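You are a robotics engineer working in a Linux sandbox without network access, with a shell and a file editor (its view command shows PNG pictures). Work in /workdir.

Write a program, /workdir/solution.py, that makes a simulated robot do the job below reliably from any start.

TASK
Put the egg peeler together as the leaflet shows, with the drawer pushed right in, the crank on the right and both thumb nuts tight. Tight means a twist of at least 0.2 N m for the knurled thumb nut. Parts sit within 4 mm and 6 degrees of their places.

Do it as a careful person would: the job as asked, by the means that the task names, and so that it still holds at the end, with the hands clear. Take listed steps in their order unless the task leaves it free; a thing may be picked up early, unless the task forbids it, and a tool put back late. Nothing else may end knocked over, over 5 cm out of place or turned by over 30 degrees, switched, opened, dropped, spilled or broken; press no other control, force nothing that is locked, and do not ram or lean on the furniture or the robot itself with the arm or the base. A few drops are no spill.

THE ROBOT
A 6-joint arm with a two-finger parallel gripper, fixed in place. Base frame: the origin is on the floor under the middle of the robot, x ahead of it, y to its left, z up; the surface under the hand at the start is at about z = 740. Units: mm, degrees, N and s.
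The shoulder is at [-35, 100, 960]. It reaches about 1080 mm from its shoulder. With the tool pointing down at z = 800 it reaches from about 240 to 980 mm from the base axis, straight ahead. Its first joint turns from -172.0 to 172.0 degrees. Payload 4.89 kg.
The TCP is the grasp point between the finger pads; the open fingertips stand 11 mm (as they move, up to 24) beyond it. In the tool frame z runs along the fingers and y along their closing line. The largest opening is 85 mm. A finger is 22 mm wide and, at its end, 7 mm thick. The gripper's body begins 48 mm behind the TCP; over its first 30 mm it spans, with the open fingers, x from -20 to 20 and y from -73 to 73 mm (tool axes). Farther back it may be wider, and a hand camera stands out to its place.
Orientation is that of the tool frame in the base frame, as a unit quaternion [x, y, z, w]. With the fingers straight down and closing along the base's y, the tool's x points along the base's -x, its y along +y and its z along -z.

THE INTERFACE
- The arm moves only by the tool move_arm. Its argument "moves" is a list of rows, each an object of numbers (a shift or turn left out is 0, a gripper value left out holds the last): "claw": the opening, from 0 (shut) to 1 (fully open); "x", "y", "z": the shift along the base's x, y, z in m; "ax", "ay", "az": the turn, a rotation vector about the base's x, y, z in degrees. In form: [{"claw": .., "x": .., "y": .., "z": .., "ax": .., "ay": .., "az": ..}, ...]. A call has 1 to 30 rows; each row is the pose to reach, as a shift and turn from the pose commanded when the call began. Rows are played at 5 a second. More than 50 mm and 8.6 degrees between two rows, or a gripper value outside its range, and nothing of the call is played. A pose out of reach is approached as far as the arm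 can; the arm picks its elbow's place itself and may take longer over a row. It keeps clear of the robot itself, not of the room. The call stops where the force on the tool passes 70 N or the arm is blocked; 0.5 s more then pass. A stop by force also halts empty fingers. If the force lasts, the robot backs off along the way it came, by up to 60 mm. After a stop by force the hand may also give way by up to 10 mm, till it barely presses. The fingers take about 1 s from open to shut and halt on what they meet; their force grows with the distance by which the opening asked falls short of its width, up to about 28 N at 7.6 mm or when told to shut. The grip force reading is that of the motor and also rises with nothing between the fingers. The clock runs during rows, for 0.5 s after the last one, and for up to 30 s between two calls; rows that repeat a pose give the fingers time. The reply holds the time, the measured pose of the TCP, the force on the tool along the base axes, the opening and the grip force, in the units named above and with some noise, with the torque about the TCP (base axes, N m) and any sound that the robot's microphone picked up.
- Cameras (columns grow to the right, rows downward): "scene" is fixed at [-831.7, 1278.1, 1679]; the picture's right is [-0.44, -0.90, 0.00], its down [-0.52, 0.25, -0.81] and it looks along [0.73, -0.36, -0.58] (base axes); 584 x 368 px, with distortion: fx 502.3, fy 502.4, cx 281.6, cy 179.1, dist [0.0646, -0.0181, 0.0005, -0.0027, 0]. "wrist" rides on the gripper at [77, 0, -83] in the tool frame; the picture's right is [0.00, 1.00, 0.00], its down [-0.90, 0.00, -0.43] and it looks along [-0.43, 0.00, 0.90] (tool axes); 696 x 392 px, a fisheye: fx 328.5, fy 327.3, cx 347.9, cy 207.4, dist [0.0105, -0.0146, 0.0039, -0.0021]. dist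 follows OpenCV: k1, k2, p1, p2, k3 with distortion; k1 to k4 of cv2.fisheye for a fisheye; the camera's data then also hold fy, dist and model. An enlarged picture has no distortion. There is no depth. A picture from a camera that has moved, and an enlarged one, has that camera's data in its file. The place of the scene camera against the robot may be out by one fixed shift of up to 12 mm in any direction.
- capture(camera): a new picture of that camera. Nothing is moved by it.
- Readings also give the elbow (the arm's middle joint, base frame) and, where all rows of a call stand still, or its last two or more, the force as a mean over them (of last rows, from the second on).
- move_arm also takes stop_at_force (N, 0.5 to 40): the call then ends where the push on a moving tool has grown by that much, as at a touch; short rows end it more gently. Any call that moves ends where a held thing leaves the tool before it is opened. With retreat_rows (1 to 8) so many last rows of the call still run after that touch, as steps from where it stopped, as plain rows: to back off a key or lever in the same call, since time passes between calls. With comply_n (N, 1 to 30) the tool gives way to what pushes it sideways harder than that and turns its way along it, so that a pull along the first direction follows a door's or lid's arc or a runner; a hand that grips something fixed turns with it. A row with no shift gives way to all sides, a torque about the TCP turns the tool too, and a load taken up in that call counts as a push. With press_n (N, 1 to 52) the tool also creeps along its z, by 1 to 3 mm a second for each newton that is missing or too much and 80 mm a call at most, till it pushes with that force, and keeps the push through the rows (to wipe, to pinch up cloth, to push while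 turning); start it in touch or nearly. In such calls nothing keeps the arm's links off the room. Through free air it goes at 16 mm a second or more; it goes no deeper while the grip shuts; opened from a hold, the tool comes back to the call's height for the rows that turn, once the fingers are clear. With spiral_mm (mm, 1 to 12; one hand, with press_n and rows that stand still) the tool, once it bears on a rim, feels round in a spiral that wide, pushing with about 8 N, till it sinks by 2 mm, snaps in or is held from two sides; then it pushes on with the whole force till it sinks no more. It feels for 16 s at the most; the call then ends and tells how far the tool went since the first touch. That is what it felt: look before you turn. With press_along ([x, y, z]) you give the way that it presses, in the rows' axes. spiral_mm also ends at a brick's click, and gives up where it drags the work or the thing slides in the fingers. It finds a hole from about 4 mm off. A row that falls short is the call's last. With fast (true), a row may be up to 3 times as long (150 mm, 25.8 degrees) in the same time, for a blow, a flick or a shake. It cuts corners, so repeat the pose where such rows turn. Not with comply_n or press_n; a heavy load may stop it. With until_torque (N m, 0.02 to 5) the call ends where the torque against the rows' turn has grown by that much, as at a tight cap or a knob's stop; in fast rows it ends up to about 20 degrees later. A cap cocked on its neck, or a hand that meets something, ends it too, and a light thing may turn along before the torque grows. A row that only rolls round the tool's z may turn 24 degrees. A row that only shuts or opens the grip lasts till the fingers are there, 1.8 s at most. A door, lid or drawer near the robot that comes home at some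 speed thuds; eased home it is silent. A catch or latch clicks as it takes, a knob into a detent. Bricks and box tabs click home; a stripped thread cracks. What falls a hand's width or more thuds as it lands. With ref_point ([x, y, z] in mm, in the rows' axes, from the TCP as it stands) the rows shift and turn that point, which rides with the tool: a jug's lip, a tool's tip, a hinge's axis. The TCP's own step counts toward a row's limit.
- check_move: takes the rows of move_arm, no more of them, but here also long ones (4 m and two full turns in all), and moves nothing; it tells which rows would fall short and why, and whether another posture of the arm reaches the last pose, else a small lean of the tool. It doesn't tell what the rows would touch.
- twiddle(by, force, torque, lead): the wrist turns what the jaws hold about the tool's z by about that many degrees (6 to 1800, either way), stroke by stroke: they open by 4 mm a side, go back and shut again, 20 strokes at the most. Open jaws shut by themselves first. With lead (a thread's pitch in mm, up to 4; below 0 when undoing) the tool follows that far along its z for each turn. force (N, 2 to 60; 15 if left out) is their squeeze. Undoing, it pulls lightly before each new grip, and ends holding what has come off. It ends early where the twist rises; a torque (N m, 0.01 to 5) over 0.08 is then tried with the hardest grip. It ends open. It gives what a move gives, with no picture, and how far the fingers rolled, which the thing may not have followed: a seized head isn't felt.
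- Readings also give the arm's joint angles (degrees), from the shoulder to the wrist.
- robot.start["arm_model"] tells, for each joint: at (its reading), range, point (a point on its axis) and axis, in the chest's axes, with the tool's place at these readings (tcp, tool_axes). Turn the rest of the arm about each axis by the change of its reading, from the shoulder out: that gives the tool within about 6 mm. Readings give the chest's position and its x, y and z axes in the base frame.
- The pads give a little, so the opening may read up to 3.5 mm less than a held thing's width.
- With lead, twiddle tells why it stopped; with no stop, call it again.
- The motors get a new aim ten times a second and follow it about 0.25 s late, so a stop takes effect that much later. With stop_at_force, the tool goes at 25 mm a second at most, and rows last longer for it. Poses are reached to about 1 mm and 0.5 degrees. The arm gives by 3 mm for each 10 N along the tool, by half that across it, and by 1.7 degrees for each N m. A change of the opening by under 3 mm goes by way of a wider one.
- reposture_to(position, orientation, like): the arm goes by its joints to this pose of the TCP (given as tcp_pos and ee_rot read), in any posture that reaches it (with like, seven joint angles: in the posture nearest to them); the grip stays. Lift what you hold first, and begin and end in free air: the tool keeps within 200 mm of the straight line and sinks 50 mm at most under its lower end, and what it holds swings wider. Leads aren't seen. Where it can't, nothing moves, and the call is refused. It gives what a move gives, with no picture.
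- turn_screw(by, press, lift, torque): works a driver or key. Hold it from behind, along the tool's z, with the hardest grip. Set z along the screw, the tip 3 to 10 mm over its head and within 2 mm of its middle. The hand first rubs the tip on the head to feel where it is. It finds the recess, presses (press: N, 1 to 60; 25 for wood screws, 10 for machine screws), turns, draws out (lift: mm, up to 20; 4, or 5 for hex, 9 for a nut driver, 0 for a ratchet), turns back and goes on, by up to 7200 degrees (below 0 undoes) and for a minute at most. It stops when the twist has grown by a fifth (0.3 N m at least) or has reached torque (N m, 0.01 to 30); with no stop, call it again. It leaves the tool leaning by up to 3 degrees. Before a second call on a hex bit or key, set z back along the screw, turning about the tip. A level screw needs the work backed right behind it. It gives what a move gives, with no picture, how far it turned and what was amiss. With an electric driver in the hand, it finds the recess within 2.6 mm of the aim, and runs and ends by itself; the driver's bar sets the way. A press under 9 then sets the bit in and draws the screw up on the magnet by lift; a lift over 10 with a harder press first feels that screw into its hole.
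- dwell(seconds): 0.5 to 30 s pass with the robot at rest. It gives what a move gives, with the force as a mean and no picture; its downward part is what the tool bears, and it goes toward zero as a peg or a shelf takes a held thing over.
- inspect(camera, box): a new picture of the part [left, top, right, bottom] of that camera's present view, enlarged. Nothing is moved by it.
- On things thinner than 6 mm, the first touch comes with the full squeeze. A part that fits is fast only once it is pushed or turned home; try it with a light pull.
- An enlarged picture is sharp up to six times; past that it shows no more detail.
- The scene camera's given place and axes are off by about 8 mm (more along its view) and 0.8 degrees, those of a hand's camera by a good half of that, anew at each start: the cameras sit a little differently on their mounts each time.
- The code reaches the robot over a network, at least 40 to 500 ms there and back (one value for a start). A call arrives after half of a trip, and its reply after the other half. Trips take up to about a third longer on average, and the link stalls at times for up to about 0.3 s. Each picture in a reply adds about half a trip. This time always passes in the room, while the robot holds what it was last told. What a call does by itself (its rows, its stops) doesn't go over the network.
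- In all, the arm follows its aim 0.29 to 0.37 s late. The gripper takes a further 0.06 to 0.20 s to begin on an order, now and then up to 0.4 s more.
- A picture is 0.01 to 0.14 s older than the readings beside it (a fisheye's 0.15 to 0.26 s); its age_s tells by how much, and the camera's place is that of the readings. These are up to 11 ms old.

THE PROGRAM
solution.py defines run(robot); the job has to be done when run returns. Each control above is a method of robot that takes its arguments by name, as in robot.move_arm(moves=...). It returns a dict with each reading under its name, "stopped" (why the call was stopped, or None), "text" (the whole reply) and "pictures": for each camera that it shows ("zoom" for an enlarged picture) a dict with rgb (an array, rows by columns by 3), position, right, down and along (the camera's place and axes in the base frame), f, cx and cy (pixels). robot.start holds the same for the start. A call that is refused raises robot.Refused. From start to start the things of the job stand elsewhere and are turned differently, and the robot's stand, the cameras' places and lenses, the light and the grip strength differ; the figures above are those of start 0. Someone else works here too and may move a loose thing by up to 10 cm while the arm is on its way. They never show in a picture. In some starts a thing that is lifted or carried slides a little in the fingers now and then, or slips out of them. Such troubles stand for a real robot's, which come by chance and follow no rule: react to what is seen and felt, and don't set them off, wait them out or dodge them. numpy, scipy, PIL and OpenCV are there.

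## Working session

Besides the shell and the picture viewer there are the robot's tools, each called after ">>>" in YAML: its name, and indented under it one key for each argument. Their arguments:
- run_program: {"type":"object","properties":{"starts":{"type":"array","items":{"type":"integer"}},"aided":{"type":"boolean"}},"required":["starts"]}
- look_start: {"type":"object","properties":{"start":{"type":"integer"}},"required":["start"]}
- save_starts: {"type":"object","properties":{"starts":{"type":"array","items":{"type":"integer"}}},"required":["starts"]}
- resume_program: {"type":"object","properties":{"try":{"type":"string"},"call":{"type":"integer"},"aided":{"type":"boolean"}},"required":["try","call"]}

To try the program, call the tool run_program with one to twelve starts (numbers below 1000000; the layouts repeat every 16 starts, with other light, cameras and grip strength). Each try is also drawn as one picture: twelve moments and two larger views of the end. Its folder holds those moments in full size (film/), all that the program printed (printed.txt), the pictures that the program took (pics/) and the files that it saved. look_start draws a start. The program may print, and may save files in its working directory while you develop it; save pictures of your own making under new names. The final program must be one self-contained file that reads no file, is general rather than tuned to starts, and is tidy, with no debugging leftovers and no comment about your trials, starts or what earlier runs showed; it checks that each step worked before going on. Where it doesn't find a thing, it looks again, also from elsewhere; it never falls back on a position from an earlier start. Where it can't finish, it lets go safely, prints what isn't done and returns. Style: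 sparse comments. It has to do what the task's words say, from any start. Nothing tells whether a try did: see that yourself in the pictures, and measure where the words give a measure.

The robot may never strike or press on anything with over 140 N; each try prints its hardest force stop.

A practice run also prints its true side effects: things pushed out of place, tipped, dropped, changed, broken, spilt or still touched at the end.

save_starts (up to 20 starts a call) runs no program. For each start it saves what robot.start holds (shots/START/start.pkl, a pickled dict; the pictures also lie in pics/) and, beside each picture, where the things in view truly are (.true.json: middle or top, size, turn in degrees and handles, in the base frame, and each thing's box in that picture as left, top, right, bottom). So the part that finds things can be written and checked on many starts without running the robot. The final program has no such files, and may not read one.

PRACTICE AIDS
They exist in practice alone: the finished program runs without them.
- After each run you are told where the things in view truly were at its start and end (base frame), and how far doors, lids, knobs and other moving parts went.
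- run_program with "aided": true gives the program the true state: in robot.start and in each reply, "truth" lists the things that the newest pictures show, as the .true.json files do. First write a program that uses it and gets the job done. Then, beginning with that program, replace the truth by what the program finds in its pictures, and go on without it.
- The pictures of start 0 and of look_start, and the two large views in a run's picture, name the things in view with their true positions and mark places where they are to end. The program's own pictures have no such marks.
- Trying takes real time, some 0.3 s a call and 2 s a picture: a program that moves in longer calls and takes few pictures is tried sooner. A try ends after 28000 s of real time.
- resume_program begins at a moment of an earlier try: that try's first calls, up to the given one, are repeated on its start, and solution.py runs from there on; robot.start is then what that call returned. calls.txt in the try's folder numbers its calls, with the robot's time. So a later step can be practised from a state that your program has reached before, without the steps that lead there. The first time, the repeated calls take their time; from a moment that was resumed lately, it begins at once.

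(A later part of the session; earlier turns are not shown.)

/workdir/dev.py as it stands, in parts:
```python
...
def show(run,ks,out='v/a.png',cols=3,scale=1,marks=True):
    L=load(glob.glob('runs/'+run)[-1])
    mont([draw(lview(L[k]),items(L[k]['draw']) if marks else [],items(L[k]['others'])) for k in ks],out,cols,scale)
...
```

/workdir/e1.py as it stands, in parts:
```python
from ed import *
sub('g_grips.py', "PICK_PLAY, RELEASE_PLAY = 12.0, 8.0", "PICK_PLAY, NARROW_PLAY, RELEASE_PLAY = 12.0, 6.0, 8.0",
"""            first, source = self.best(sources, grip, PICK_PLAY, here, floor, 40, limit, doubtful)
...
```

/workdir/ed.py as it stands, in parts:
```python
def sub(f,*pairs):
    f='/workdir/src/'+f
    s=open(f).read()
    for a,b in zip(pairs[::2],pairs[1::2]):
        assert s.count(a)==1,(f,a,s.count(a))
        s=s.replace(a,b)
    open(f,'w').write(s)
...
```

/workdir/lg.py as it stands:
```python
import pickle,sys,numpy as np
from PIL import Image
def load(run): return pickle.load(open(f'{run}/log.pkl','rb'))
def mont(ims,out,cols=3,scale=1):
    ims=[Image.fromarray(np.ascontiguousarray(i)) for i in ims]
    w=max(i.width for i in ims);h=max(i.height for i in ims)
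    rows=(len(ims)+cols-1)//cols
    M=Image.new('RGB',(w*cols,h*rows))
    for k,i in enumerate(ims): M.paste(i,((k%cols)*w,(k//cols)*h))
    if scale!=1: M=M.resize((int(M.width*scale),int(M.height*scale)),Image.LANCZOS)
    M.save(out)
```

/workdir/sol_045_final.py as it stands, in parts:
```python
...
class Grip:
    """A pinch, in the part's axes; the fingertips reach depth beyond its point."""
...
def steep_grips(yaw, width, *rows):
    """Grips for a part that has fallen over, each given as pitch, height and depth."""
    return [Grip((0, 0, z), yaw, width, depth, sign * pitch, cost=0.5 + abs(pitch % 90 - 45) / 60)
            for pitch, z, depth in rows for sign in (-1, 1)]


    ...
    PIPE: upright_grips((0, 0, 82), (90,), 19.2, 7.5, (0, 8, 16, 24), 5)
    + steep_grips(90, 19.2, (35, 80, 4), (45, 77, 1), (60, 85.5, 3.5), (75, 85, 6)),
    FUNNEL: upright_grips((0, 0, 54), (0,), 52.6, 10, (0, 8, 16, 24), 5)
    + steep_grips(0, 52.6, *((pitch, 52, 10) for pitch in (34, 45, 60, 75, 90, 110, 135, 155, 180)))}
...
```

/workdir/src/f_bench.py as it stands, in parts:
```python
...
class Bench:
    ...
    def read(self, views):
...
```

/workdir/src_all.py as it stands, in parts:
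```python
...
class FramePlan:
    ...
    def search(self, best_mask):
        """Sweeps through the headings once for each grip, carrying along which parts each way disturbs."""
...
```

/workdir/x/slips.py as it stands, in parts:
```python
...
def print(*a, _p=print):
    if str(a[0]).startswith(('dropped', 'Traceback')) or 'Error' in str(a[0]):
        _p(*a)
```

View /workdir/runs/047_start161/film.png

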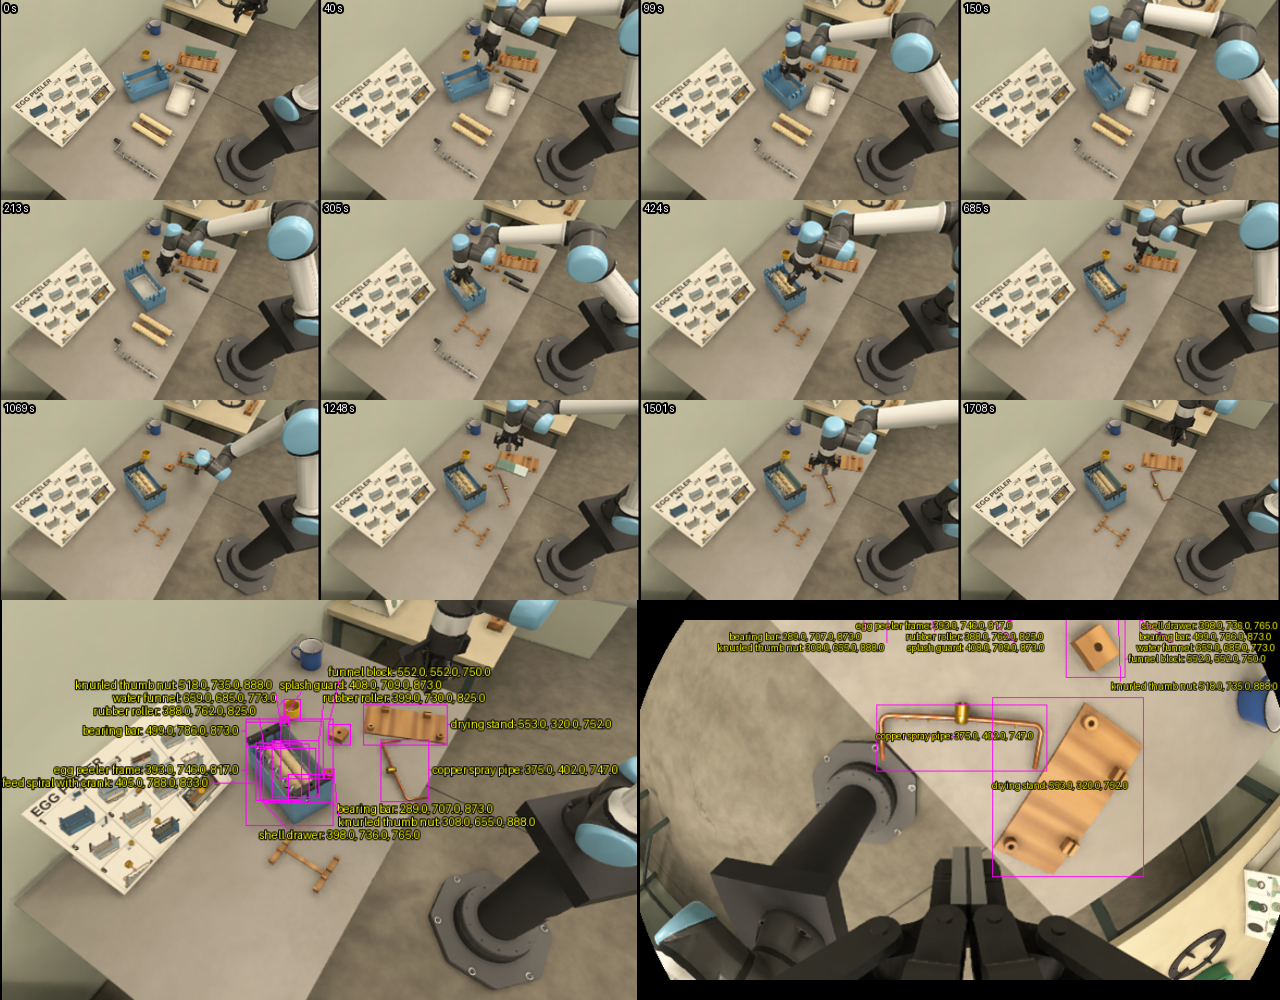

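```bash
cd /workdir && python - <<'E'
import glob,re
for f in sorted(glob.glob('runs/*/log.txt')):
    L=open(f).read().split('\n')
    for i,l in enumerate(L):
        m=re.search(r'(take|aside) spray pipe ([\d.]+) (-?[\d.]+) (.*)',l)
        if m and (abs(float(m[3]))>30 or m[1]=='aside'):
            nxt=[x[12:] for x in L[i+1:i+9] if re.search(r'grip |lifted|held spray|TROUBLE|DROP|drop',x)]
            print(f[5:-8],m[1],m[3],m[4][:26],'|',' ; '.join(x[:75 if 'held' in x else 22] for x in nxt))
E
grep -n "def pipe_shape" -A22 src/b_shapes.py; grep -n "def tip_length" -A4 src/*.py
```

```text
020_start107 take 75 [151.08 -12.6    1.66] [48 | TROUBLE the fingers me
020_start107 take 75 [151.11 -12.58   1.74] [48 | TROUBLE the fingers me
031_start103 aside -45 19.20 45.01 45.00 [-0.71 - | TROUBLE the spray pipe
031_start103 aside -45 19.20 37.10 45.00 [-0.71 - | grip 20.00 19.20 32.60 ; lifted 20.00 [-0.07 -0 ; held spray pipe <0.82 n221> [-1.42  0.    1.    0.04  0.81  0.06] #26
031_start103 take -45 [44.7  39.7   0.19] [-136. | grip 20.10 19.20 32.50 ; lifted 20.10 [-0.02 -0 ; held spray pipe <0.84 n232> [ 0.27 -0.01 -0.42  0.06  0.76 -0.21] #63
032_start35 take 75 [35.5  -9.54  0.23] [60.49 | grip 19.80 19.20 26.20 ; lifted 19.80 [-0.02  0 ; held spray pipe <0.96 n231> [-0.15 -0.01  0.25  0.21 -0.1   0.24] #73
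032_start36 take 60 [168.6  -24.17   0.13] [41 | grip 19.80 19.20 40.70 ; lifted 19.80 [ 0.01 -0 ; held spray pipe <0.98 n256> [ 0.08 -0.05 -0.35  0.17 -0.06  0.08] #138
032_start42 take 45 [160.71 -39.37  -4.99] [31 | grip 20.20 19.20 36.00 ; lifted 20.20 [ 0.17 -0 ; held spray pipe <0.96 n291> [ 1.09 -0.01 -0.45  0.54 -0.43  0.38] #206
032_start46 aside -60 19.20 60.01 30.00 [-0.71 - | grip 19.90 19.20 30.00 ; lifted 19.90 [-0.03  0 ; held spray pipe <0.92 n262> [ 0.08  0.01  0.27  0.18 -0.54 -0.02] #48
032_start46 take -45 [45.03 39.53 -0.01] [-137. | grip 20.30 19.20 30.40 ; lifted 20.30 [-0.07  0 ; held spray pipe <0.89 n224> [ 0.74 -0.06 -0.08  0.08  0.42  0.34] #68
034_start40 aside -45 19.20 45.00 45.00 [-1.  0. | grip 20.10 19.20 36.90 ; lifted 20.10 [ 0.01  0 ; held spray pipe <0.87 n226> [ 0.03  0.02  0.24  0.17  0.29 -0.  ] #12
047_start161 aside 45 19.20 45.01 45.00 [-0. -1. | grip 19.90 19.20 22.00 ; lifted 19.90 [-0.09 -0 ; held spray pipe <0.97 n282> [-0.73 -0.01 -0.1  -0.14  1.06 -0.28] #5
047_start161 take 35 [-89.77 -49.21  -0.  ] [11 | grip 19.90 19.20 21.60 ; lifted 19.90 [ 0.03 -0 ; TROUBLE it slipped out
047_start161 take 35 [-87.44 -48.95  -0.07] [11 | grip 19.90 19.20 21.10 ; lifted 0.10 [ 0.26 -0. ; TROUBLE it slipped out
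047_start161 take 35 [-85.94 -49.12  -0.04] [11 | grip 19.70 19.20 21.50 ; lifted 19.70 [-0.05 -0 ; TROUBLE it slipped out
205:def pipe_shape():
206-    s = Shape('spray pipe')
207-    for side in (-1, 1):
208-        s.rod((side * POST_X, 0, 0), (side * POST_X, 0, 56), 3.85, 2.5)
209-        s.rod((side * 11, 0, 68.3), (side * 100, 0, 68.3), 3.85)
210-        s.ring(np.array([side * 99.7, 0, 56]), 12.3, (side * X, Z), (0, 90), 3.85)
211-    s.rod((0, 0, 63), (0, 0, HUB_TOP), 9.6, 2)
212-    s.ring(HUB_TOP * Z, 9.6)
213-    s.ring(HUB_TOP * Z, 6.6, step=1)
214-    return s
215-
216-
217-def funnel_shape():
218-    s = Shape('water funnel')
219-    s.rod((0, 0, 33), (0, 0, 66), 26.3, 2)
220-    s.rod((0, 0, 0), (0, 0, 18), 5, 2)
221-    s.ring(66 * Z, 26.9, step=2.5)
222-    s.ring(66 * Z, 24.8, step=5)
223-    s.ring(33 * Z, 26.3, step=2.5)
224-    s.ring(0.5 * Z, 5)
225-    s.rods.append((27 * Z, 34 * Z, 17.0))
226-    return s
227-
src/a_base.py:101:def tip_length(gap):
src/a_base.py-102-    """How far the fingertips stand beyond the TCP at this opening."""
src/a_base.py-103-    return float(np.interp(gap, [0, 17, 34, 51, 68, 85], [23.9, 24.4, 23.3, 20.8, 17.2, 11.1]))
src/a_base.py-104-
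```

```bash
cd /workdir && python -c "
from dev import *
show('047_start161',[5,24,29,34],cols=2)"
```

```text
(no output)
```

View /workdir/v/a.png

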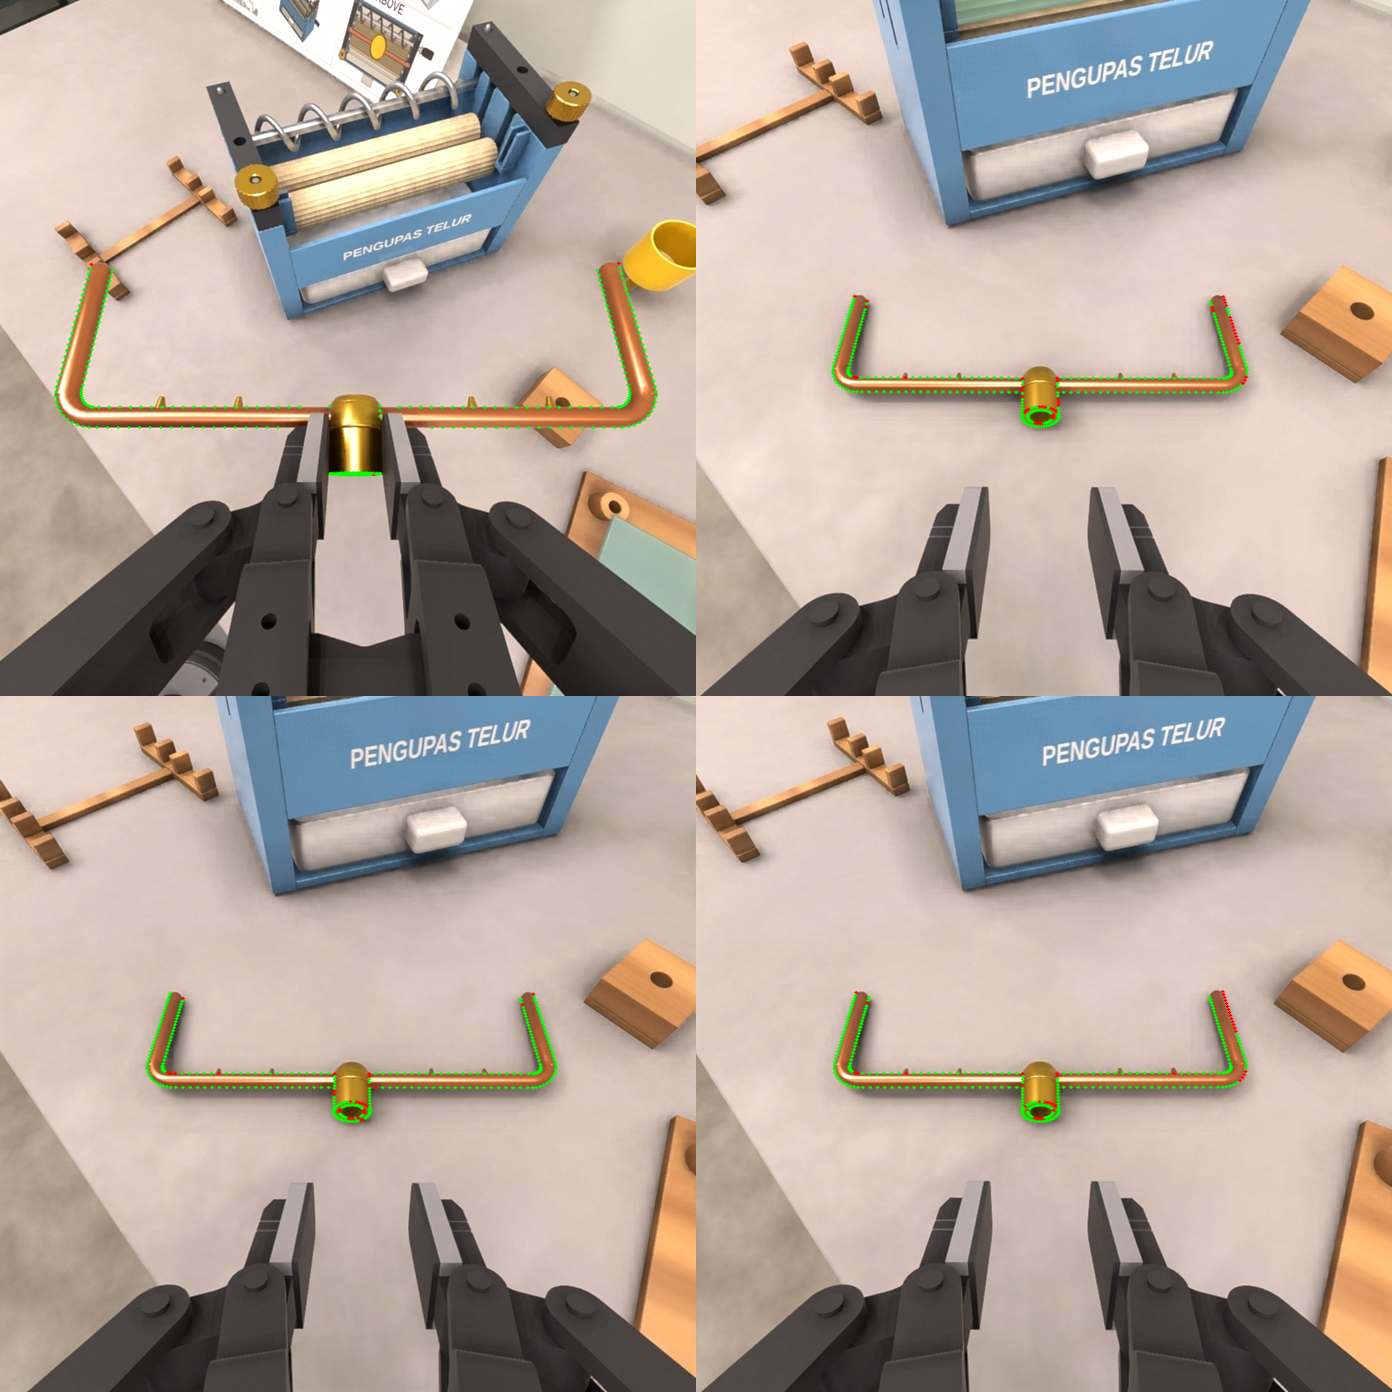

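```bash
cd /workdir && cat > e4.py <<'E'
from ed import *
sub('g_grips.py', "    + steep_grips(90, 19.2, (35, 80, 4), (45, 77, 1), (60, 85.5, 3.5), (75, 85, 6)),\n",
"""    + steep_grips(90, 19.2, (45, 77, 1), (60, 85.5, 3.5), (75, 85, 6))
    + [Grip((0, 0, 80), 90, 19.2, 4, pitch, cost=4) for pitch in (-35, 35)],
""")
E
python e4.py; sh mkf.sh; python lint.py final.py | tail -4; cp final.py solution.py && cp final.py sol_048_final.py && cp -r src src_048; python -c "import solution"; diff sol_045_final.py solution.py
```

```text
unused globals ['run']
unused attrs ['__iter__']
unknown attrs ['CELL', 'HALF', 'TURN', 'TURNS']
long lines []
1221c1221
<         self.tours, self.calibrated = 0, False
---
>         self.tours, self.calibrated, self.extent, self.places = 0, False, [], []
1385a1386,1387
>         self.extent += boxes
>         self.places += [T[:3, 3].copy() for _, T in self.things()]
1388c1390
<         near = labels[grid.distance(grid.hull(np.vstack(boxes))) < 60]
---
>         near = labels[grid.distance(grid.hull(np.vstack(self.extent))) < 60]
1398,1399c1400
<         centres = np.array([T[:3, 3] for _, T in self.things()])
<         beyond = grid.hull(np.vstack([*boxes, base + 1.8 * (centres - base)]))
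---
>         beyond = grid.hull(np.vstack([*self.extent, base + 1.8 * (self.places - base)]))
1575c1576,1577
<     + steep_grips(90, 19.2, (35, 80, 4), (45, 77, 1), (60, 85.5, 3.5), (75, 85, 6)),
---
>     + steep_grips(90, 19.2, (45, 77, 1), (60, 85.5, 3.5), (75, 85, 6))
>     + [Grip((0, 0, 80), 90, 19.2, 4, pitch, cost=4) for pitch in (-35, 35)],
```

>>> run_program:
  starts: [168,169,170,171,172,173,174,175,176,177]

```text
start 168: the program ran to its end; ended at 1047 s after 338 calls; force stops 0; side effects: none; picture: runs/048_start168/film.png
truly, at the start (base frame, mm): egg peeler frame middle [733.0, 422.0, 817.0], turned 9.0 degrees; shell drawer middle [452.0, 462.0, 757.0], turned -90.0 degrees; rubber roller middle [613.0, 703.0, 761.0], turned -19.0 degrees; rubber roller middle [592.0, 643.0, 761.0], turned -19.0 degrees; feed spiral with crank middle [566.0, 850.0, 752.0], turned 8.0 degrees; bearing bar middle [457.0, 299.0, 748.0], turned 127.0 degrees; bearing bar middle [602.0, -15.0, 748.0], turned -76.0 degrees; copper spray pipe middle [581.0, 135.0, 790.0], turned -1.0 degrees; water funnel middle [594.0, 266.0, 773.0], turned 7.0 degrees; splash guard middle [580.0, 43.0, 783.0], turned -1.0 degrees; knurled thumb nut middle [744.0, 277.0, 747.0], turned 57.0 degrees; knurled thumb nut middle [867.0, 246.0, 747.0], turned -117.0 degrees
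truly, at the end (base frame, mm): egg peeler frame middle [719.0, 444.0, 817.0], turned -81.0 degrees; shell drawer middle [708.0, 443.0, 765.0], turned -81.0 degrees; rubber roller middle [734.0, 448.0, 825.0], turned 99.0 degrees; rubber roller middle [702.0, 442.0, 825.0], turned 99.0 degrees; feed spiral with crank middle [757.0, 426.0, 833.0], turned -81.0 degrees; bearing bar middle [701.0, 554.0, 873.0], turned 100.0 degrees; bearing bar middle [737.0, 333.0, 873.0], turned -80.0 degrees; copper spray pipe middle [719.0, 443.0, 909.0], turned -81.0 degrees; water funnel middle [719.0, 443.0, 971.0], turned 16.0 degrees; splash guard middle [679.0, 438.0, 873.0], turned 99.0 degrees; knurled thumb nut middle [683.0, 325.0, 888.0], turned -14.0 degrees; knurled thumb nut middle [646.0, 546.0, 888.0], turned -146.0 degrees
The egg peeler is put together.

start 169: the program ran to its end; ended at 1912 s after 623 calls; force stops 0; side effects: none; picture: runs/048_start169/film.png
truly, at the start (base frame, mm): egg peeler frame middle [315.0, 767.0, 817.0], turned -58.0 degrees; shell drawer middle [178.0, 632.0, 757.0], turned -51.0 degrees; rubber roller middle [64.0, 884.0, 761.0], turned 51.0 degrees; rubber roller middle [114.0, 844.0, 761.0], turned 51.0 degrees; feed spiral with crank middle [-57.0, 949.0, 752.0], turned 62.0 degrees; bearing bar middle [340.0, 447.0, 748.0], turned -40.0 degrees; bearing bar middle [411.0, 416.0, 748.0], turned -52.0 degrees; copper spray pipe middle [559.0, 477.0, 790.0], turned 42.0 degrees; water funnel middle [452.0, 639.0, 773.0], turned -26.0 degrees; splash guard middle [621.0, 409.0, 783.0], turned 42.0 degrees; knurled thumb nut middle [353.0, 544.0, 747.0], turned -125.0 degrees; knurled thumb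 nut middle [416.0, 532.0, 747.0], turned -80.0 degrees
truly, at the end (base frame, mm): egg peeler frame middle [221.0, 728.0, 817.0], turned 32.0 degrees; shell drawer middle [226.0, 719.0, 765.0], turned 32.0 degrees; rubber roller middle [212.0, 742.0, 825.0], turned 32.0 degrees; rubber roller middle [231.0, 714.0, 825.0], turned 32.0 degrees; feed spiral with crank middle [223.0, 771.0, 833.0], turned 32.0 degrees; bearing bar middle [315.0, 788.0, 873.0], turned 32.0 degrees; bearing bar middle [127.0, 668.0, 873.0], turned 32.0 degrees; copper spray pipe middle [221.0, 729.0, 910.0], turned -148.0 degrees; water funnel middle [221.0, 729.0, 971.0], turned -9.0 degrees; splash guard middle [242.0, 695.0, 873.0], turned 32.0 degrees; knurled thumb nut middle [345.0, 742.0, 888.0], turned 171.0 degrees; knurled thumb nut middle [156.0, 622.0, 888.0], turned -84.0 degrees
right bar: the fingers missed the bearing bar
spray pipe: the spray pipe does not sit in its place
spray pipe: the spray pipe does not go in
The egg peeler is put together.

start 170: the program ran to its end; ended at 1288 s after 433 calls; force stops 0; side effects: none; picture: runs/048_start170/film.png
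truly, at the start (base frame, mm): egg peeler frame middle [450.0, 803.0, 817.0], turned -134.0 degrees; shell drawer middle [287.0, 645.0, 757.0], turned -47.0 degrees; rubber roller middle [73.0, 793.0, 761.0], turned 70.0 degrees; rubber roller middle [133.0, 770.0, 761.0], turned 70.0 degrees; feed spiral with crank middle [15.0, 941.0, 752.0], turned 57.0 degrees; bearing bar middle [245.0, 519.0, 748.0], turned 35.0 degrees; bearing bar middle [733.0, 385.0, 748.0], turned -63.0 degrees; copper spray pipe middle [603.0, 501.0, 790.0], turned 46.0 degrees; water funnel middle [563.0, 700.0, 773.0], turned 52.0 degrees; splash guard middle [669.0, 437.0, 783.0], turned 46.0 degrees; knurled thumb nut middle [490.0, 605.0, 747.0], turned 179.0 degrees; knurled thumb nut middle [458.0, 642.0, 747.0], turned 59.0 degrees
truly, at the end (base frame, mm): egg peeler frame middle [413.0, 764.0, 817.0], turned -51.0 degrees; shell drawer middle [405.0, 757.0, 765.0], turned -51.0 degrees; rubber roller middle [425.0, 775.0, 825.0], turned 129.0 degrees; rubber roller middle [401.0, 754.0, 825.0], turned 129.0 degrees; feed spiral with crank middle [455.0, 767.0, 833.0], turned -51.0 degrees; bearing bar middle [484.0, 677.0, 873.0], turned -51.0 degrees; bearing bar middle [342.0, 850.0, 873.0], turned -51.0 degrees; copper spray pipe middle [413.0, 763.0, 910.0], turned 129.0 degrees; water funnel middle [413.0, 763.0, 971.0], turned 91.0 degrees; splash guard middle [382.0, 738.0, 873.0], turned 129.0 degrees; knurled thumb nut middle [441.0, 643.0, 888.0], turned 87.0 degrees; knurled thumb nut middle [300.0, 816.0, 888.0], turned 148.0 degrees
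left nut: it slipped out of the fingers
The egg peeler is put together.

start 171: the program ran to its end; ended at 1699 s after 588 calls; force stops 0; side effects: none; picture: runs/048_start171/film.png
truly, at the start (base frame, mm): egg peeler frame middle [424.0, 782.0, 817.0], turned 4.0 degrees; shell drawer middle [270.0, 556.0, 757.0], turned 134.0 degrees; rubber roller middle [60.0, 788.0, 761.0], turned 42.0 degrees; rubber roller middle [103.0, 740.0, 761.0], turned 42.0 degrees; feed spiral with crank middle [59.0, 945.0, 752.0], turned 42.0 degrees; bearing bar middle [349.0, 426.0, 748.0], turned -47.0 degrees; bearing bar middle [389.0, 377.0, 748.0], turned -44.0 degrees; copper spray pipe middle [563.0, 464.0, 790.0], turned 49.0 degrees; water funnel middle [667.0, 301.0, 773.0], turned -65.0 degrees; splash guard middle [633.0, 404.0, 783.0], turned 49.0 degrees; knurled thumb nut middle [483.0, 521.0, 747.0], turned -101.0 degrees; knurled thumb nut middle [506.0, 627.0, 747.0], turned -12.0 degrees; funnel block middle [552.0, 551.0, 750.0], turned -45.0 degrees; drying stand middle [597.0, 434.0, 752.0], turned -41.0 degrees
truly, at the end (base frame, mm): egg peeler frame middle [399.0, 749.0, 817.0], turned -42.0 degrees; shell drawer middle [392.0, 741.0, 765.0], turned -42.0 degrees; rubber roller middle [409.0, 762.0, 825.0], turned 138.0 degrees; rubber roller middle [388.0, 736.0, 825.0], turned 138.0 degrees; feed spiral with crank middle [439.0, 762.0, 833.0], turned -42.0 degrees; bearing bar middle [316.0, 824.0, 873.0], turned -42.0 degrees; bearing bar middle [482.0, 674.0, 873.0], turned -42.0 degrees; copper spray pipe middle [399.0, 749.0, 910.0], turned 138.0 degrees; water funnel middle [399.0, 748.0, 971.0],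 turned 48.0 degrees; splash guard middle [372.0, 721.0, 873.0], turned -42.0 degrees; knurled thumb nut middle [279.0, 783.0, 888.0], turned -119.0 degrees; knurled thumb nut middle [446.0, 633.0, 888.0], turned -124.0 degrees
right bar: it slipped out of the fingers
splash guard: it slipped out of the fingers
splash guard: it slipped out of the fingers
splash guard: the splash guard does not sit in its place
The egg peeler is put together.

start 172: the program ran to its end; ended at 2107 s after 661 calls; force stops 0; side effects: none; picture: runs/048_start172/film.png
truly, at the start (base frame, mm): egg peeler frame middle [281.0, 754.0, 817.0], turned -44.0 degrees; shell drawer middle [227.0, 522.0, 757.0], turned -51.0 degrees; rubber roller middle [61.0, 860.0, 761.0], turned 46.0 degrees; rubber roller middle [107.0, 815.0, 761.0], turned 46.0 degrees; feed spiral with crank middle [-18.0, 965.0, 752.0], turned 69.0 degrees; bearing bar middle [297.0, 399.0, 748.0], turned 134.0 degrees; bearing bar middle [348.0, 389.0, 748.0], turned 140.0 degrees; copper spray pipe middle [455.0, 422.0, 790.0], turned 47.0 degrees; water funnel middle [516.0, 661.0, 773.0], turned 160.0 degrees; splash guard middle [523.0, 359.0, 783.0], turned 47.0 degrees; knurled thumb nut middle [345.0, 587.0, 747.0], turned -96.0 degrees; knurled thumb nut middle [446.0, 490.0, 747.0], turned 108.0 degrees
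truly, at the end (base frame, mm): egg peeler frame middle [281.0, 754.0, 817.0], turned -44.0 degrees; shell drawer middle [273.0, 747.0, 765.0], turned -44.0 degrees; rubber roller middle [268.0, 743.0, 825.0], turned 136.0 degrees; rubber roller middle [292.0, 766.0, 825.0], turned 136.0 degrees; feed spiral with crank middle [326.0, 766.0, 833.0], turned -44.0 degrees; bearing bar middle [201.0, 832.0, 873.0], turned 136.0 degrees; bearing bar middle [361.0, 675.0, 873.0], turned 136.0 degrees; copper spray pipe middle [255.0, 532.0, 748.0], turned -45.0 degrees; water funnel middle [516.0, 661.0, 773.0], turned 160.0 degrees; splash guard middle [612.0, 485.0, 757.0], turned 37.0 degrees; knurled thumb nut middle [323.0, 637.0, 888.0], turned -65.0 degrees; knurled thumb nut middle [162.0, 793.0, 888.0], turned 168.0 degrees; drying stand middle [571.0, 439.0, 752.0], turned -45.0 degrees; funnel block middle [478.0, 554.0, 750.0], turned -48.0 degrees; blue tea mug middle [856.0, 573.0, 780.0], turned 75.0 degrees
drawer: the fingers met something above the shell drawer
splash guard: it slipped out of the fingers
splash guard: the spray pipe is not where it was
splash guard: it slipped out of the fingers
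splash guard: the fingers missed the splash guard
splash guard: the fingers met something above the splash guard
splash guard: the fingers met something above the splash guard
splash guard: the fingers met something above the splash guard
Not done: splash guard, spray pipe, funnel

start 173: the program ran to its end; ended at 1075 s after 295 calls; force stops 0; side effects: none; picture: runs/048_start173/film.png
truly, at the start (base frame, mm): egg peeler frame middle [273.0, 675.0, 817.0], turned -36.0 degrees; shell drawer middle [161.0, 514.0, 757.0], turned -45.0 degrees; rubber roller middle [78.0, 877.0, 761.0], turned 44.0 degrees; rubber roller middle [123.0, 831.0, 761.0], turned 44.0 degrees; feed spiral with crank middle [-4.0, 930.0, 752.0], turned 40.0 degrees; bearing bar middle [276.0, 383.0, 748.0], turned -95.0 degrees; bearing bar middle [366.0, 309.0, 748.0], turned -26.0 degrees; copper spray pipe middle [495.0, 321.0, 790.0], turned 48.0 degrees; water funnel middle [370.0, 494.0, 773.0], turned 97.0 degrees; splash guard middle [563.0, 259.0, 783.0], turned 48.0 degrees; knurled thumb nut middle [482.0, 623.0, 747.0], turned 165.0 degrees; knurled thumb nut middle [528.0, 596.0, 747.0], turned 128.0 degrees
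truly, at the end (base frame, mm): egg peeler frame middle [273.0, 675.0, 817.0], turned -36.0 degrees; shell drawer middle [267.0, 666.0, 765.0], turned -36.0 degrees; rubber roller middle [282.0, 688.0, 825.0], turned 144.0 degrees; rubber roller middle [263.0, 661.0, 825.0], turned 144.0 degrees; feed spiral with crank middle [319.0, 695.0, 833.0], turned -36.0 degrees; bearing bar middle [363.0, 609.0, 873.0], turned -36.0 degrees; bearing bar middle [183.0, 740.0, 873.0], turned -36.0 degrees; copper spray pipe middle [273.0, 675.0, 909.0], turned 144.0 degrees; water funnel middle [274.0, 674.0, 971.0], turned -179.0 degrees; splash guard middle [250.0, 642.0, 873.0], turned 144.0 degrees; knurled thumb nut middle [150.0, 696.0, 888.0], turned 147.0 degrees; knurled thumb nut middle [331.0, 564.0, 888.0], turned 115.0 degrees
The egg peeler is put together.

start 174: the program ran to its end; ended at 917 s after 315 calls; force stops 0; side effects: none; picture: runs/048_start174/film.png
truly, at the start (base frame, mm): egg peeler frame middle [331.0, 700.0, 817.0], turned -47.0 degrees; shell drawer middle [168.0, 562.0, 757.0], turned -50.0 degrees; rubber roller middle [63.0, 818.0, 761.0], turned 62.0 degrees; rubber roller middle [119.0, 787.0, 761.0], turned 62.0 degrees; feed spiral with crank middle [-55.0, 898.0, 752.0], turned 33.0 degrees; bearing bar middle [559.0, 758.0, 748.0], turned -137.0 degrees; bearing bar middle [307.0, 398.0, 748.0], turned 131.0 degrees; copper spray pipe middle [493.0, 349.0, 790.0], turned 45.0 degrees; water funnel middle [366.0, 360.0, 773.0], turned -146.0 degrees; splash guard middle [558.0, 284.0, 783.0], turned 45.0 degrees; knurled thumb nut middle [415.0, 478.0, 747.0], turned 66.0 degrees; knurled thumb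 nut middle [386.0, 524.0, 747.0], turned -172.0 degrees
truly, at the end (base frame, mm): egg peeler frame middle [331.0, 700.0, 817.0], turned -47.0 degrees; shell drawer middle [322.0, 692.0, 765.0], turned -47.0 degrees; rubber roller middle [342.0, 711.0, 825.0], turned 133.0 degrees; rubber roller middle [318.0, 688.0, 825.0], turned 133.0 degrees; feed spiral with crank middle [372.0, 705.0, 833.0], turned -47.0 degrees; bearing bar middle [255.0, 781.0, 873.0], turned 133.0 degrees; bearing bar middle [407.0, 617.0, 873.0], turned 133.0 degrees; copper spray pipe middle [331.0, 699.0, 910.0], turned 133.0 degrees; water funnel middle [331.0, 699.0, 971.0], turned -118.0 degrees; splash guard middle [302.0, 673.0, 873.0], turned 133.0 degrees; knurled thumb nut middle [214.0, 745.0, 888.0], turned 44.0 degrees; knurled thumb nut middle [366.0, 580.0, 888.0], turned 156.0 degrees
The egg peeler is put together.

start 175: the program ran to its end; ended at 1028 s after 325 calls; force stops 0; side effects: none; picture: runs/048_start175/film.png
truly, at the start (base frame, mm): egg peeler frame middle [361.0, 650.0, 817.0], turned 119.0 degrees; shell drawer middle [114.0, 543.0, 757.0], turned -49.0 degrees; rubber roller middle [18.0, 767.0, 761.0], turned 33.0 degrees; rubber roller middle [200.0, 758.0, 755.0], turned -137.0 degrees; feed spiral with crank middle [-82.0, 864.0, 752.0], turned 57.0 degrees; bearing bar middle [264.0, 390.0, 748.0], turned -117.0 degrees; bearing bar middle [367.0, 291.0, 748.0], turned 143.0 degrees; copper spray pipe middle [557.0, 404.0, 790.0], turned 47.0 degrees; water funnel middle [576.0, 685.0, 773.0], turned 81.0 degrees; splash guard middle [624.0, 341.0, 783.0], turned 47.0 degrees; knurled thumb nut middle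 [305.0, 458.0, 747.0], turned -85.0 degrees; knurled thumb nut middle [455.0, 394.0, 747.0], turned -20.0 degrees; funnel block middle [481.0, 481.0, 750.0], turned -45.0 degrees; drying stand middle [590.0, 373.0, 752.0], turned -43.0 degrees
truly, at the end (base frame, mm): egg peeler frame middle [300.0, 686.0, 817.0], turned 38.0 degrees; shell drawer middle [307.0, 677.0, 765.0], turned 38.0 degrees; rubber roller middle [309.0, 673.0, 825.0], turned 38.0 degrees; rubber roller middle [291.0, 699.0, 825.0], turned -142.0 degrees; feed spiral with crank middle [298.0, 728.0, 833.0], turned 38.0 degrees; bearing bar middle [389.0, 755.0, 873.0], turned 38.0 degrees; bearing bar middle [212.0, 618.0, 873.0], turned -142.0 degrees; copper spray pipe middle [300.0, 686.0, 909.0], turned -142.0 degrees; water funnel middle [301.0, 687.0, 971.0], turned 91.0 degrees; splash guard middle [324.0, 654.0, 873.0], turned 38.0 degrees; knurled thumb nut middle [245.0, 574.0, 888.0], turned -154.0 degrees; knurled thumb nut middle [422.0, 711.0, 888.0], turned 9.0 degrees
The egg peeler is put together.

start 176: the program ran to its end; ended at 1139 s after 372 calls; force stops 0; side effects: none; picture: runs/048_start176/film.png
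truly, at the start (base frame, mm): egg peeler frame middle [332.0, 825.0, 817.0], turned -172.0 degrees; shell drawer middle [149.0, 631.0, 757.0], turned -71.0 degrees; rubber roller middle [-31.0, 820.0, 761.0], turned 47.0 degrees; rubber roller middle [16.0, 776.0, 761.0], turned 47.0 degrees; feed spiral with crank middle [-72.0, 925.0, 752.0], turned 44.0 degrees; bearing bar middle [273.0, 522.0, 748.0], turned -50.0 degrees; bearing bar middle [307.0, 456.0, 748.0], turned 107.0 degrees; copper spray pipe middle [432.0, 404.0, 790.0], turned 57.0 degrees; water funnel middle [578.0, 619.0, 773.0], turned 8.0 degrees; splash guard middle [510.0, 355.0, 783.0], turned 57.0 degrees; knurled thumb nut middle [368.0, 620.0, 747.0], turned 16.0 degrees; knurled thumb nut middle [369.0, 522.0, 747.0], turned -46.0 degrees; drying stand middle [470.0, 380.0, 752.0], turned -33.0 degrees; funnel block middle [445.0, 587.0, 750.0], turned -45.0 degrees
truly, at the end (base frame, mm): egg peeler frame middle [258.0, 789.0, 817.0], turned -52.0 degrees; shell drawer middle [250.0, 782.0, 765.0], turned -52.0 degrees; rubber roller middle [271.0, 799.0, 825.0], turned 128.0 degrees; rubber roller middle [246.0, 779.0, 825.0], turned 128.0 degrees; feed spiral with crank middle [306.0, 796.0, 833.0], turned -52.0 degrees; bearing bar middle [189.0, 876.0, 873.0], turned -51.0 degrees; bearing bar middle [329.0, 702.0, 873.0], turned 128.0 degrees; copper spray pipe middle [259.0, 789.0, 910.0], turned 129.0 degrees; water funnel middle [259.0, 788.0, 971.0], turned 32.0 degrees; splash guard middle [227.0, 764.0, 873.0], turned 128.0 degrees; knurled thumb nut middle [285.0, 667.0, 888.0], turned -15.0 degrees; knurled thumb nut middle [146.0, 843.0, 888.0], turned -81.0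 degrees
front roller: it slipped out of the fingers
The egg peeler is put together.

start 177: the program ran to its end; ended at 982 s after 321 calls; force stops 0; side effects: none; picture: runs/048_start177/film.png
truly, at the start (base frame, mm): egg peeler frame middle [427.0, 731.0, 817.0], turned 104.0 degrees; shell drawer middle [288.0, 546.0, 757.0], turned -33.0 degrees; rubber roller middle [123.0, 780.0, 761.0], turned 44.0 degrees; rubber roller middle [168.0, 734.0, 761.0], turned 44.0 degrees; feed spiral with crank middle [19.0, 872.0, 752.0], turned 45.0 degrees; bearing bar middle [364.0, 417.0, 748.0], turned -46.0 degrees; bearing bar middle [443.0, 423.0, 748.0], turned -47.0 degrees; copper spray pipe middle [521.0, 370.0, 790.0], turned 62.0 degrees; water funnel middle [659.0, 685.0, 773.0], turned 140.0 degrees; splash guard middle [602.0, 327.0, 783.0], turned 62.0 degrees; knurled thumb nut middle [431.0, 486.0, 747.0], turned -26.0 degrees; knurled thumb nut middle [512.0, 508.0, 747.0], turned -164.0 degrees; drying stand middle [561.0, 349.0, 752.0], turned -28.0 degrees; funnel block middle [552.0, 552.0, 750.0], turned -45.0 degrees
truly, at the end (base frame, mm): egg peeler frame middle [394.0, 749.0, 817.0], turned 22.0 degrees; shell drawer middle [400.0, 740.0, 765.0], turned 22.0 degrees; rubber roller middle [388.0, 765.0, 825.0], turned 22.0 degrees; rubber roller middle [400.0, 734.0, 825.0], turned 22.0 degrees; feed spiral with crank middle [405.0, 791.0, 833.0], turned 22.0 degrees; bearing bar middle [290.0, 709.0, 873.0], turned 22.0 degrees; bearing bar middle [499.0, 790.0, 873.0], turned 22.0 degrees; copper spray pipe middle [395.0, 750.0, 910.0], turned -159.0 degrees; water funnel middle [395.0, 750.0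, 971.0], turned 147.0 degrees; splash guard middle [409.0, 712.0, 873.0], turned 22.0 degrees; knurled thumb nut middle [310.0, 657.0, 888.0], turned -49.0 degrees; knurled thumb nut middle [519.0, 740.0, 888.0], turned -156.0 degrees
The egg peeler is put together.
```

```bash
cd /workdir && cat > ends048.txt <<'E'
168|719 444 817 -81|708 443 765 -81|734 448 825 99|702 442 825 99|757 426 833 -81|701 554 873 100|737 333 873 -80|719 443 909 -81|719 443 971|679 438 873 99|683 325 888|646 546 888
169|221 728 817 32|226 719 765 32|212 742 825 32|231 714 825 32|223 771 833 32|315 788 873 32|127 668 873 32|221 729 910 -148|221 729 971|242 695 873 32|345 742 888|156 622 888
170|413 764 817 -51|405 757 765 -51|425 775 825 129|401 754 825 129|455 767 833 -51|484 677 873 -51|342 850 873 -51|413 763 910 129|413 763 971|382 738 873 129|441 643 888|300 816 888
171|399 749 817 -42|392 741 765 -42|409 762 825 138|388 736 825 138|439 762 833 -42|316 824 873 -42|482 674 873 -42|399 749 910 138|399 748 971|372 721 873 -42|279 783 888|446 633 888
173|273 675 817 -36|267 666 765 -36|282 688 825 144|263 661 825 144|319 695 833 -36|363 609 873 -36|183 740 873 -36|273 675 909 144|274 674 971|250 642 873 144|150 696 888|331 564 888
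174|331 700 817 -47|322 692 765 -47|342 711 825 133|318 688 825 133|372 705 833 -47|255 781 873 133|407 617 873 133|331 699 910 133|331 699 971|302 673 873 133|214 745 888|366 580 888
175|300 686 817 38|307 677 765 38|309 673 825 38|291 699 825 -142|298 728 833 38|389 755 873 38|212 618 873 -142|300 686 909 -142|301 687 971|324 654 873 38|245 574 888|422 711 888
176|258 789 817 -52|250 782 765 -52|271 799 825 128|246 779 825 128|306 796 833 -52|189 876 873 -51|329 702 873 128|259 789 910 129|259 788 971|227 764 873 128|285 667 888|146 843 888
177|394 749 817 22|400 740 765 22|388 765 825 22|400 734 825 22|405 791 833 22|290 709 873 22|499 790 873 22|395 750 910 -159|395 750 971|409 712 873 22|310 657 888|519 740 888
E
python chk.py < ends048.txt; cat chk.py; cmp solution.py sol_048_final.py && echo same; grep -n "#\|open(\|pickle" solution.py | grep -v "# -----" | head; python - <<'E'
import cv2, numpy as np
ims=[cv2.imread(f'runs/048_start{s}/film.png')[600:,640:] for s in (168,169,170,171,173,174,175,176,177)]
cv2.imwrite('v/a.png', np.vstack([np.hstack(ims[i:i+3]) for i in (0,3,6)]))
E
ls runs/048_start172/pics | grep zoom.png | tail -30 | tr '\n' ' '
```

```text
168 dr0.8 ro1.9 ro0.9 sp4.7 ba0.8 ba0.6 pi1.1 fu1.0 gu0.6 nu0.8 nu1.2 max turn 1.0
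169 dr0.7 ro0.3 ro1.3 sp3.8 ba1.2 ba1.2 pi1.1 fu1.0 gu0.9 nu1.3 nu0.8 max turn 0.0
170 dr0.4 ro1.0 ro0.9 sp4.7 ba0.5 ba1.2 pi1.1 fu1.0 gu0.8 nu0.7 nu0.5 max turn 0.0
171 dr0.2 ro1.3 ro0.7 sp5.2 ba0.2 ba0.2 pi0.5 fu1.0 gu1.7 nu0.1 nu0.6 max turn 0.0
173 dr0.4 ro0.8 ro0.7 sp4.2 ba0.6 ba1.0 pi0.5 fu1.4 gu0.8 nu0.3 nu0.7 max turn 0.0
174 dr1.3 ro1.1 ro1.2 sp5.8 ba1.0 ba1.2 pi1.1 fu1.0 gu0.4 nu0.7 nu1.3 max turn 0.0
175 dr0.6 ro1.2 ro1.2 sp4.9 ba0.7 ba1.0 pi0.5 fu1.4 gu0.8 nu0.7 nu0.6 max turn 0.0
176 dr0.6 ro0.2 ro1.0 sp3.5 ba1.3 ba2.4 pi1.1 fu1.4 gu0.6 nu1.4 nu0.5 max turn 1.0
177 dr2.2 ro0.7 ro0.3 sp4.2 ba2.0 ba1.5 pi1.5 fu1.4 gu0.1 nu1.2 nu0.6 max turn 1.0
import sys,numpy as np
NOM=dict(dr=[(0,-10.8,765)],ro=[(0,16.5,825),(0,-16.5,825)],sp=[(25.5,39,832.5)],ba=[(112,0,873),(-112,0,873)],pi=[(0,0,909.5)],fu=[(0,0,971)],gu=[(0,-40,873)],nu=[(112,-55,888),(-112,-55,888)])
order='dr ro ro sp ba ba pi fu gu nu nu'.split()
for line in sys.stdin:
    s,*rest=line.split('|'); rows=[list(map(float,r.split())) for r in rest]
    f=rows[0]; a=np.radians(f[3]); R=np.array([[np.cos(a),np.sin(a)],[-np.sin(a),np.cos(a)]])
    out=[]
    for k,r in zip(order,rows[1:]):
        p=np.r_[R@(np.array(r[:2])-f[:2]),r[2]]
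        d=min(np.linalg.norm(p-n) for n in NOM[k])
        t=0 if len(r)<4 else abs((r[3]-f[3]+180)%360-180) if k in('dr','sp') else abs((r[3]-f[3]+90)%180-90)
        out.append((k,d,t))
    print(s,' '.join(f'{k}{d:.1f}' for k,d,t in out),'max turn',max(t for *_,t in out))
same
1080:            # The motors land about their aim, so the mean landing tells where that aim is.
1171:# A fallen part is righted in stages. These are the pitches and rolls at which it may be let go, with their costs.
2003:TIGHT = (0.3,) * 4 + (0.24,) * 4  # N m, call by call: a weak grip slips before the higher twist
618_zoom.png 621_zoom.png 623_zoom.png 625_zoom.png 627_zoom.png 630_zoom.png 632_zoom.png 634_zoom.png 636_zoom.png 645_zoom.png 647_zoom.png 649_zoom.png 651_zoom.png 653_zoom.png 678_zoom.png 680_zoom.png 683_zoom.png 686_zoom.png 688_zoom.png 690_zoom.png 692_zoom.png 695_zoom.png 697_zoom.png 699_zoom.png 701_zoom.png 710_zoom.png 712_zoom.png 714_zoom.png 716_zoom.png 718_zoom.png 
```

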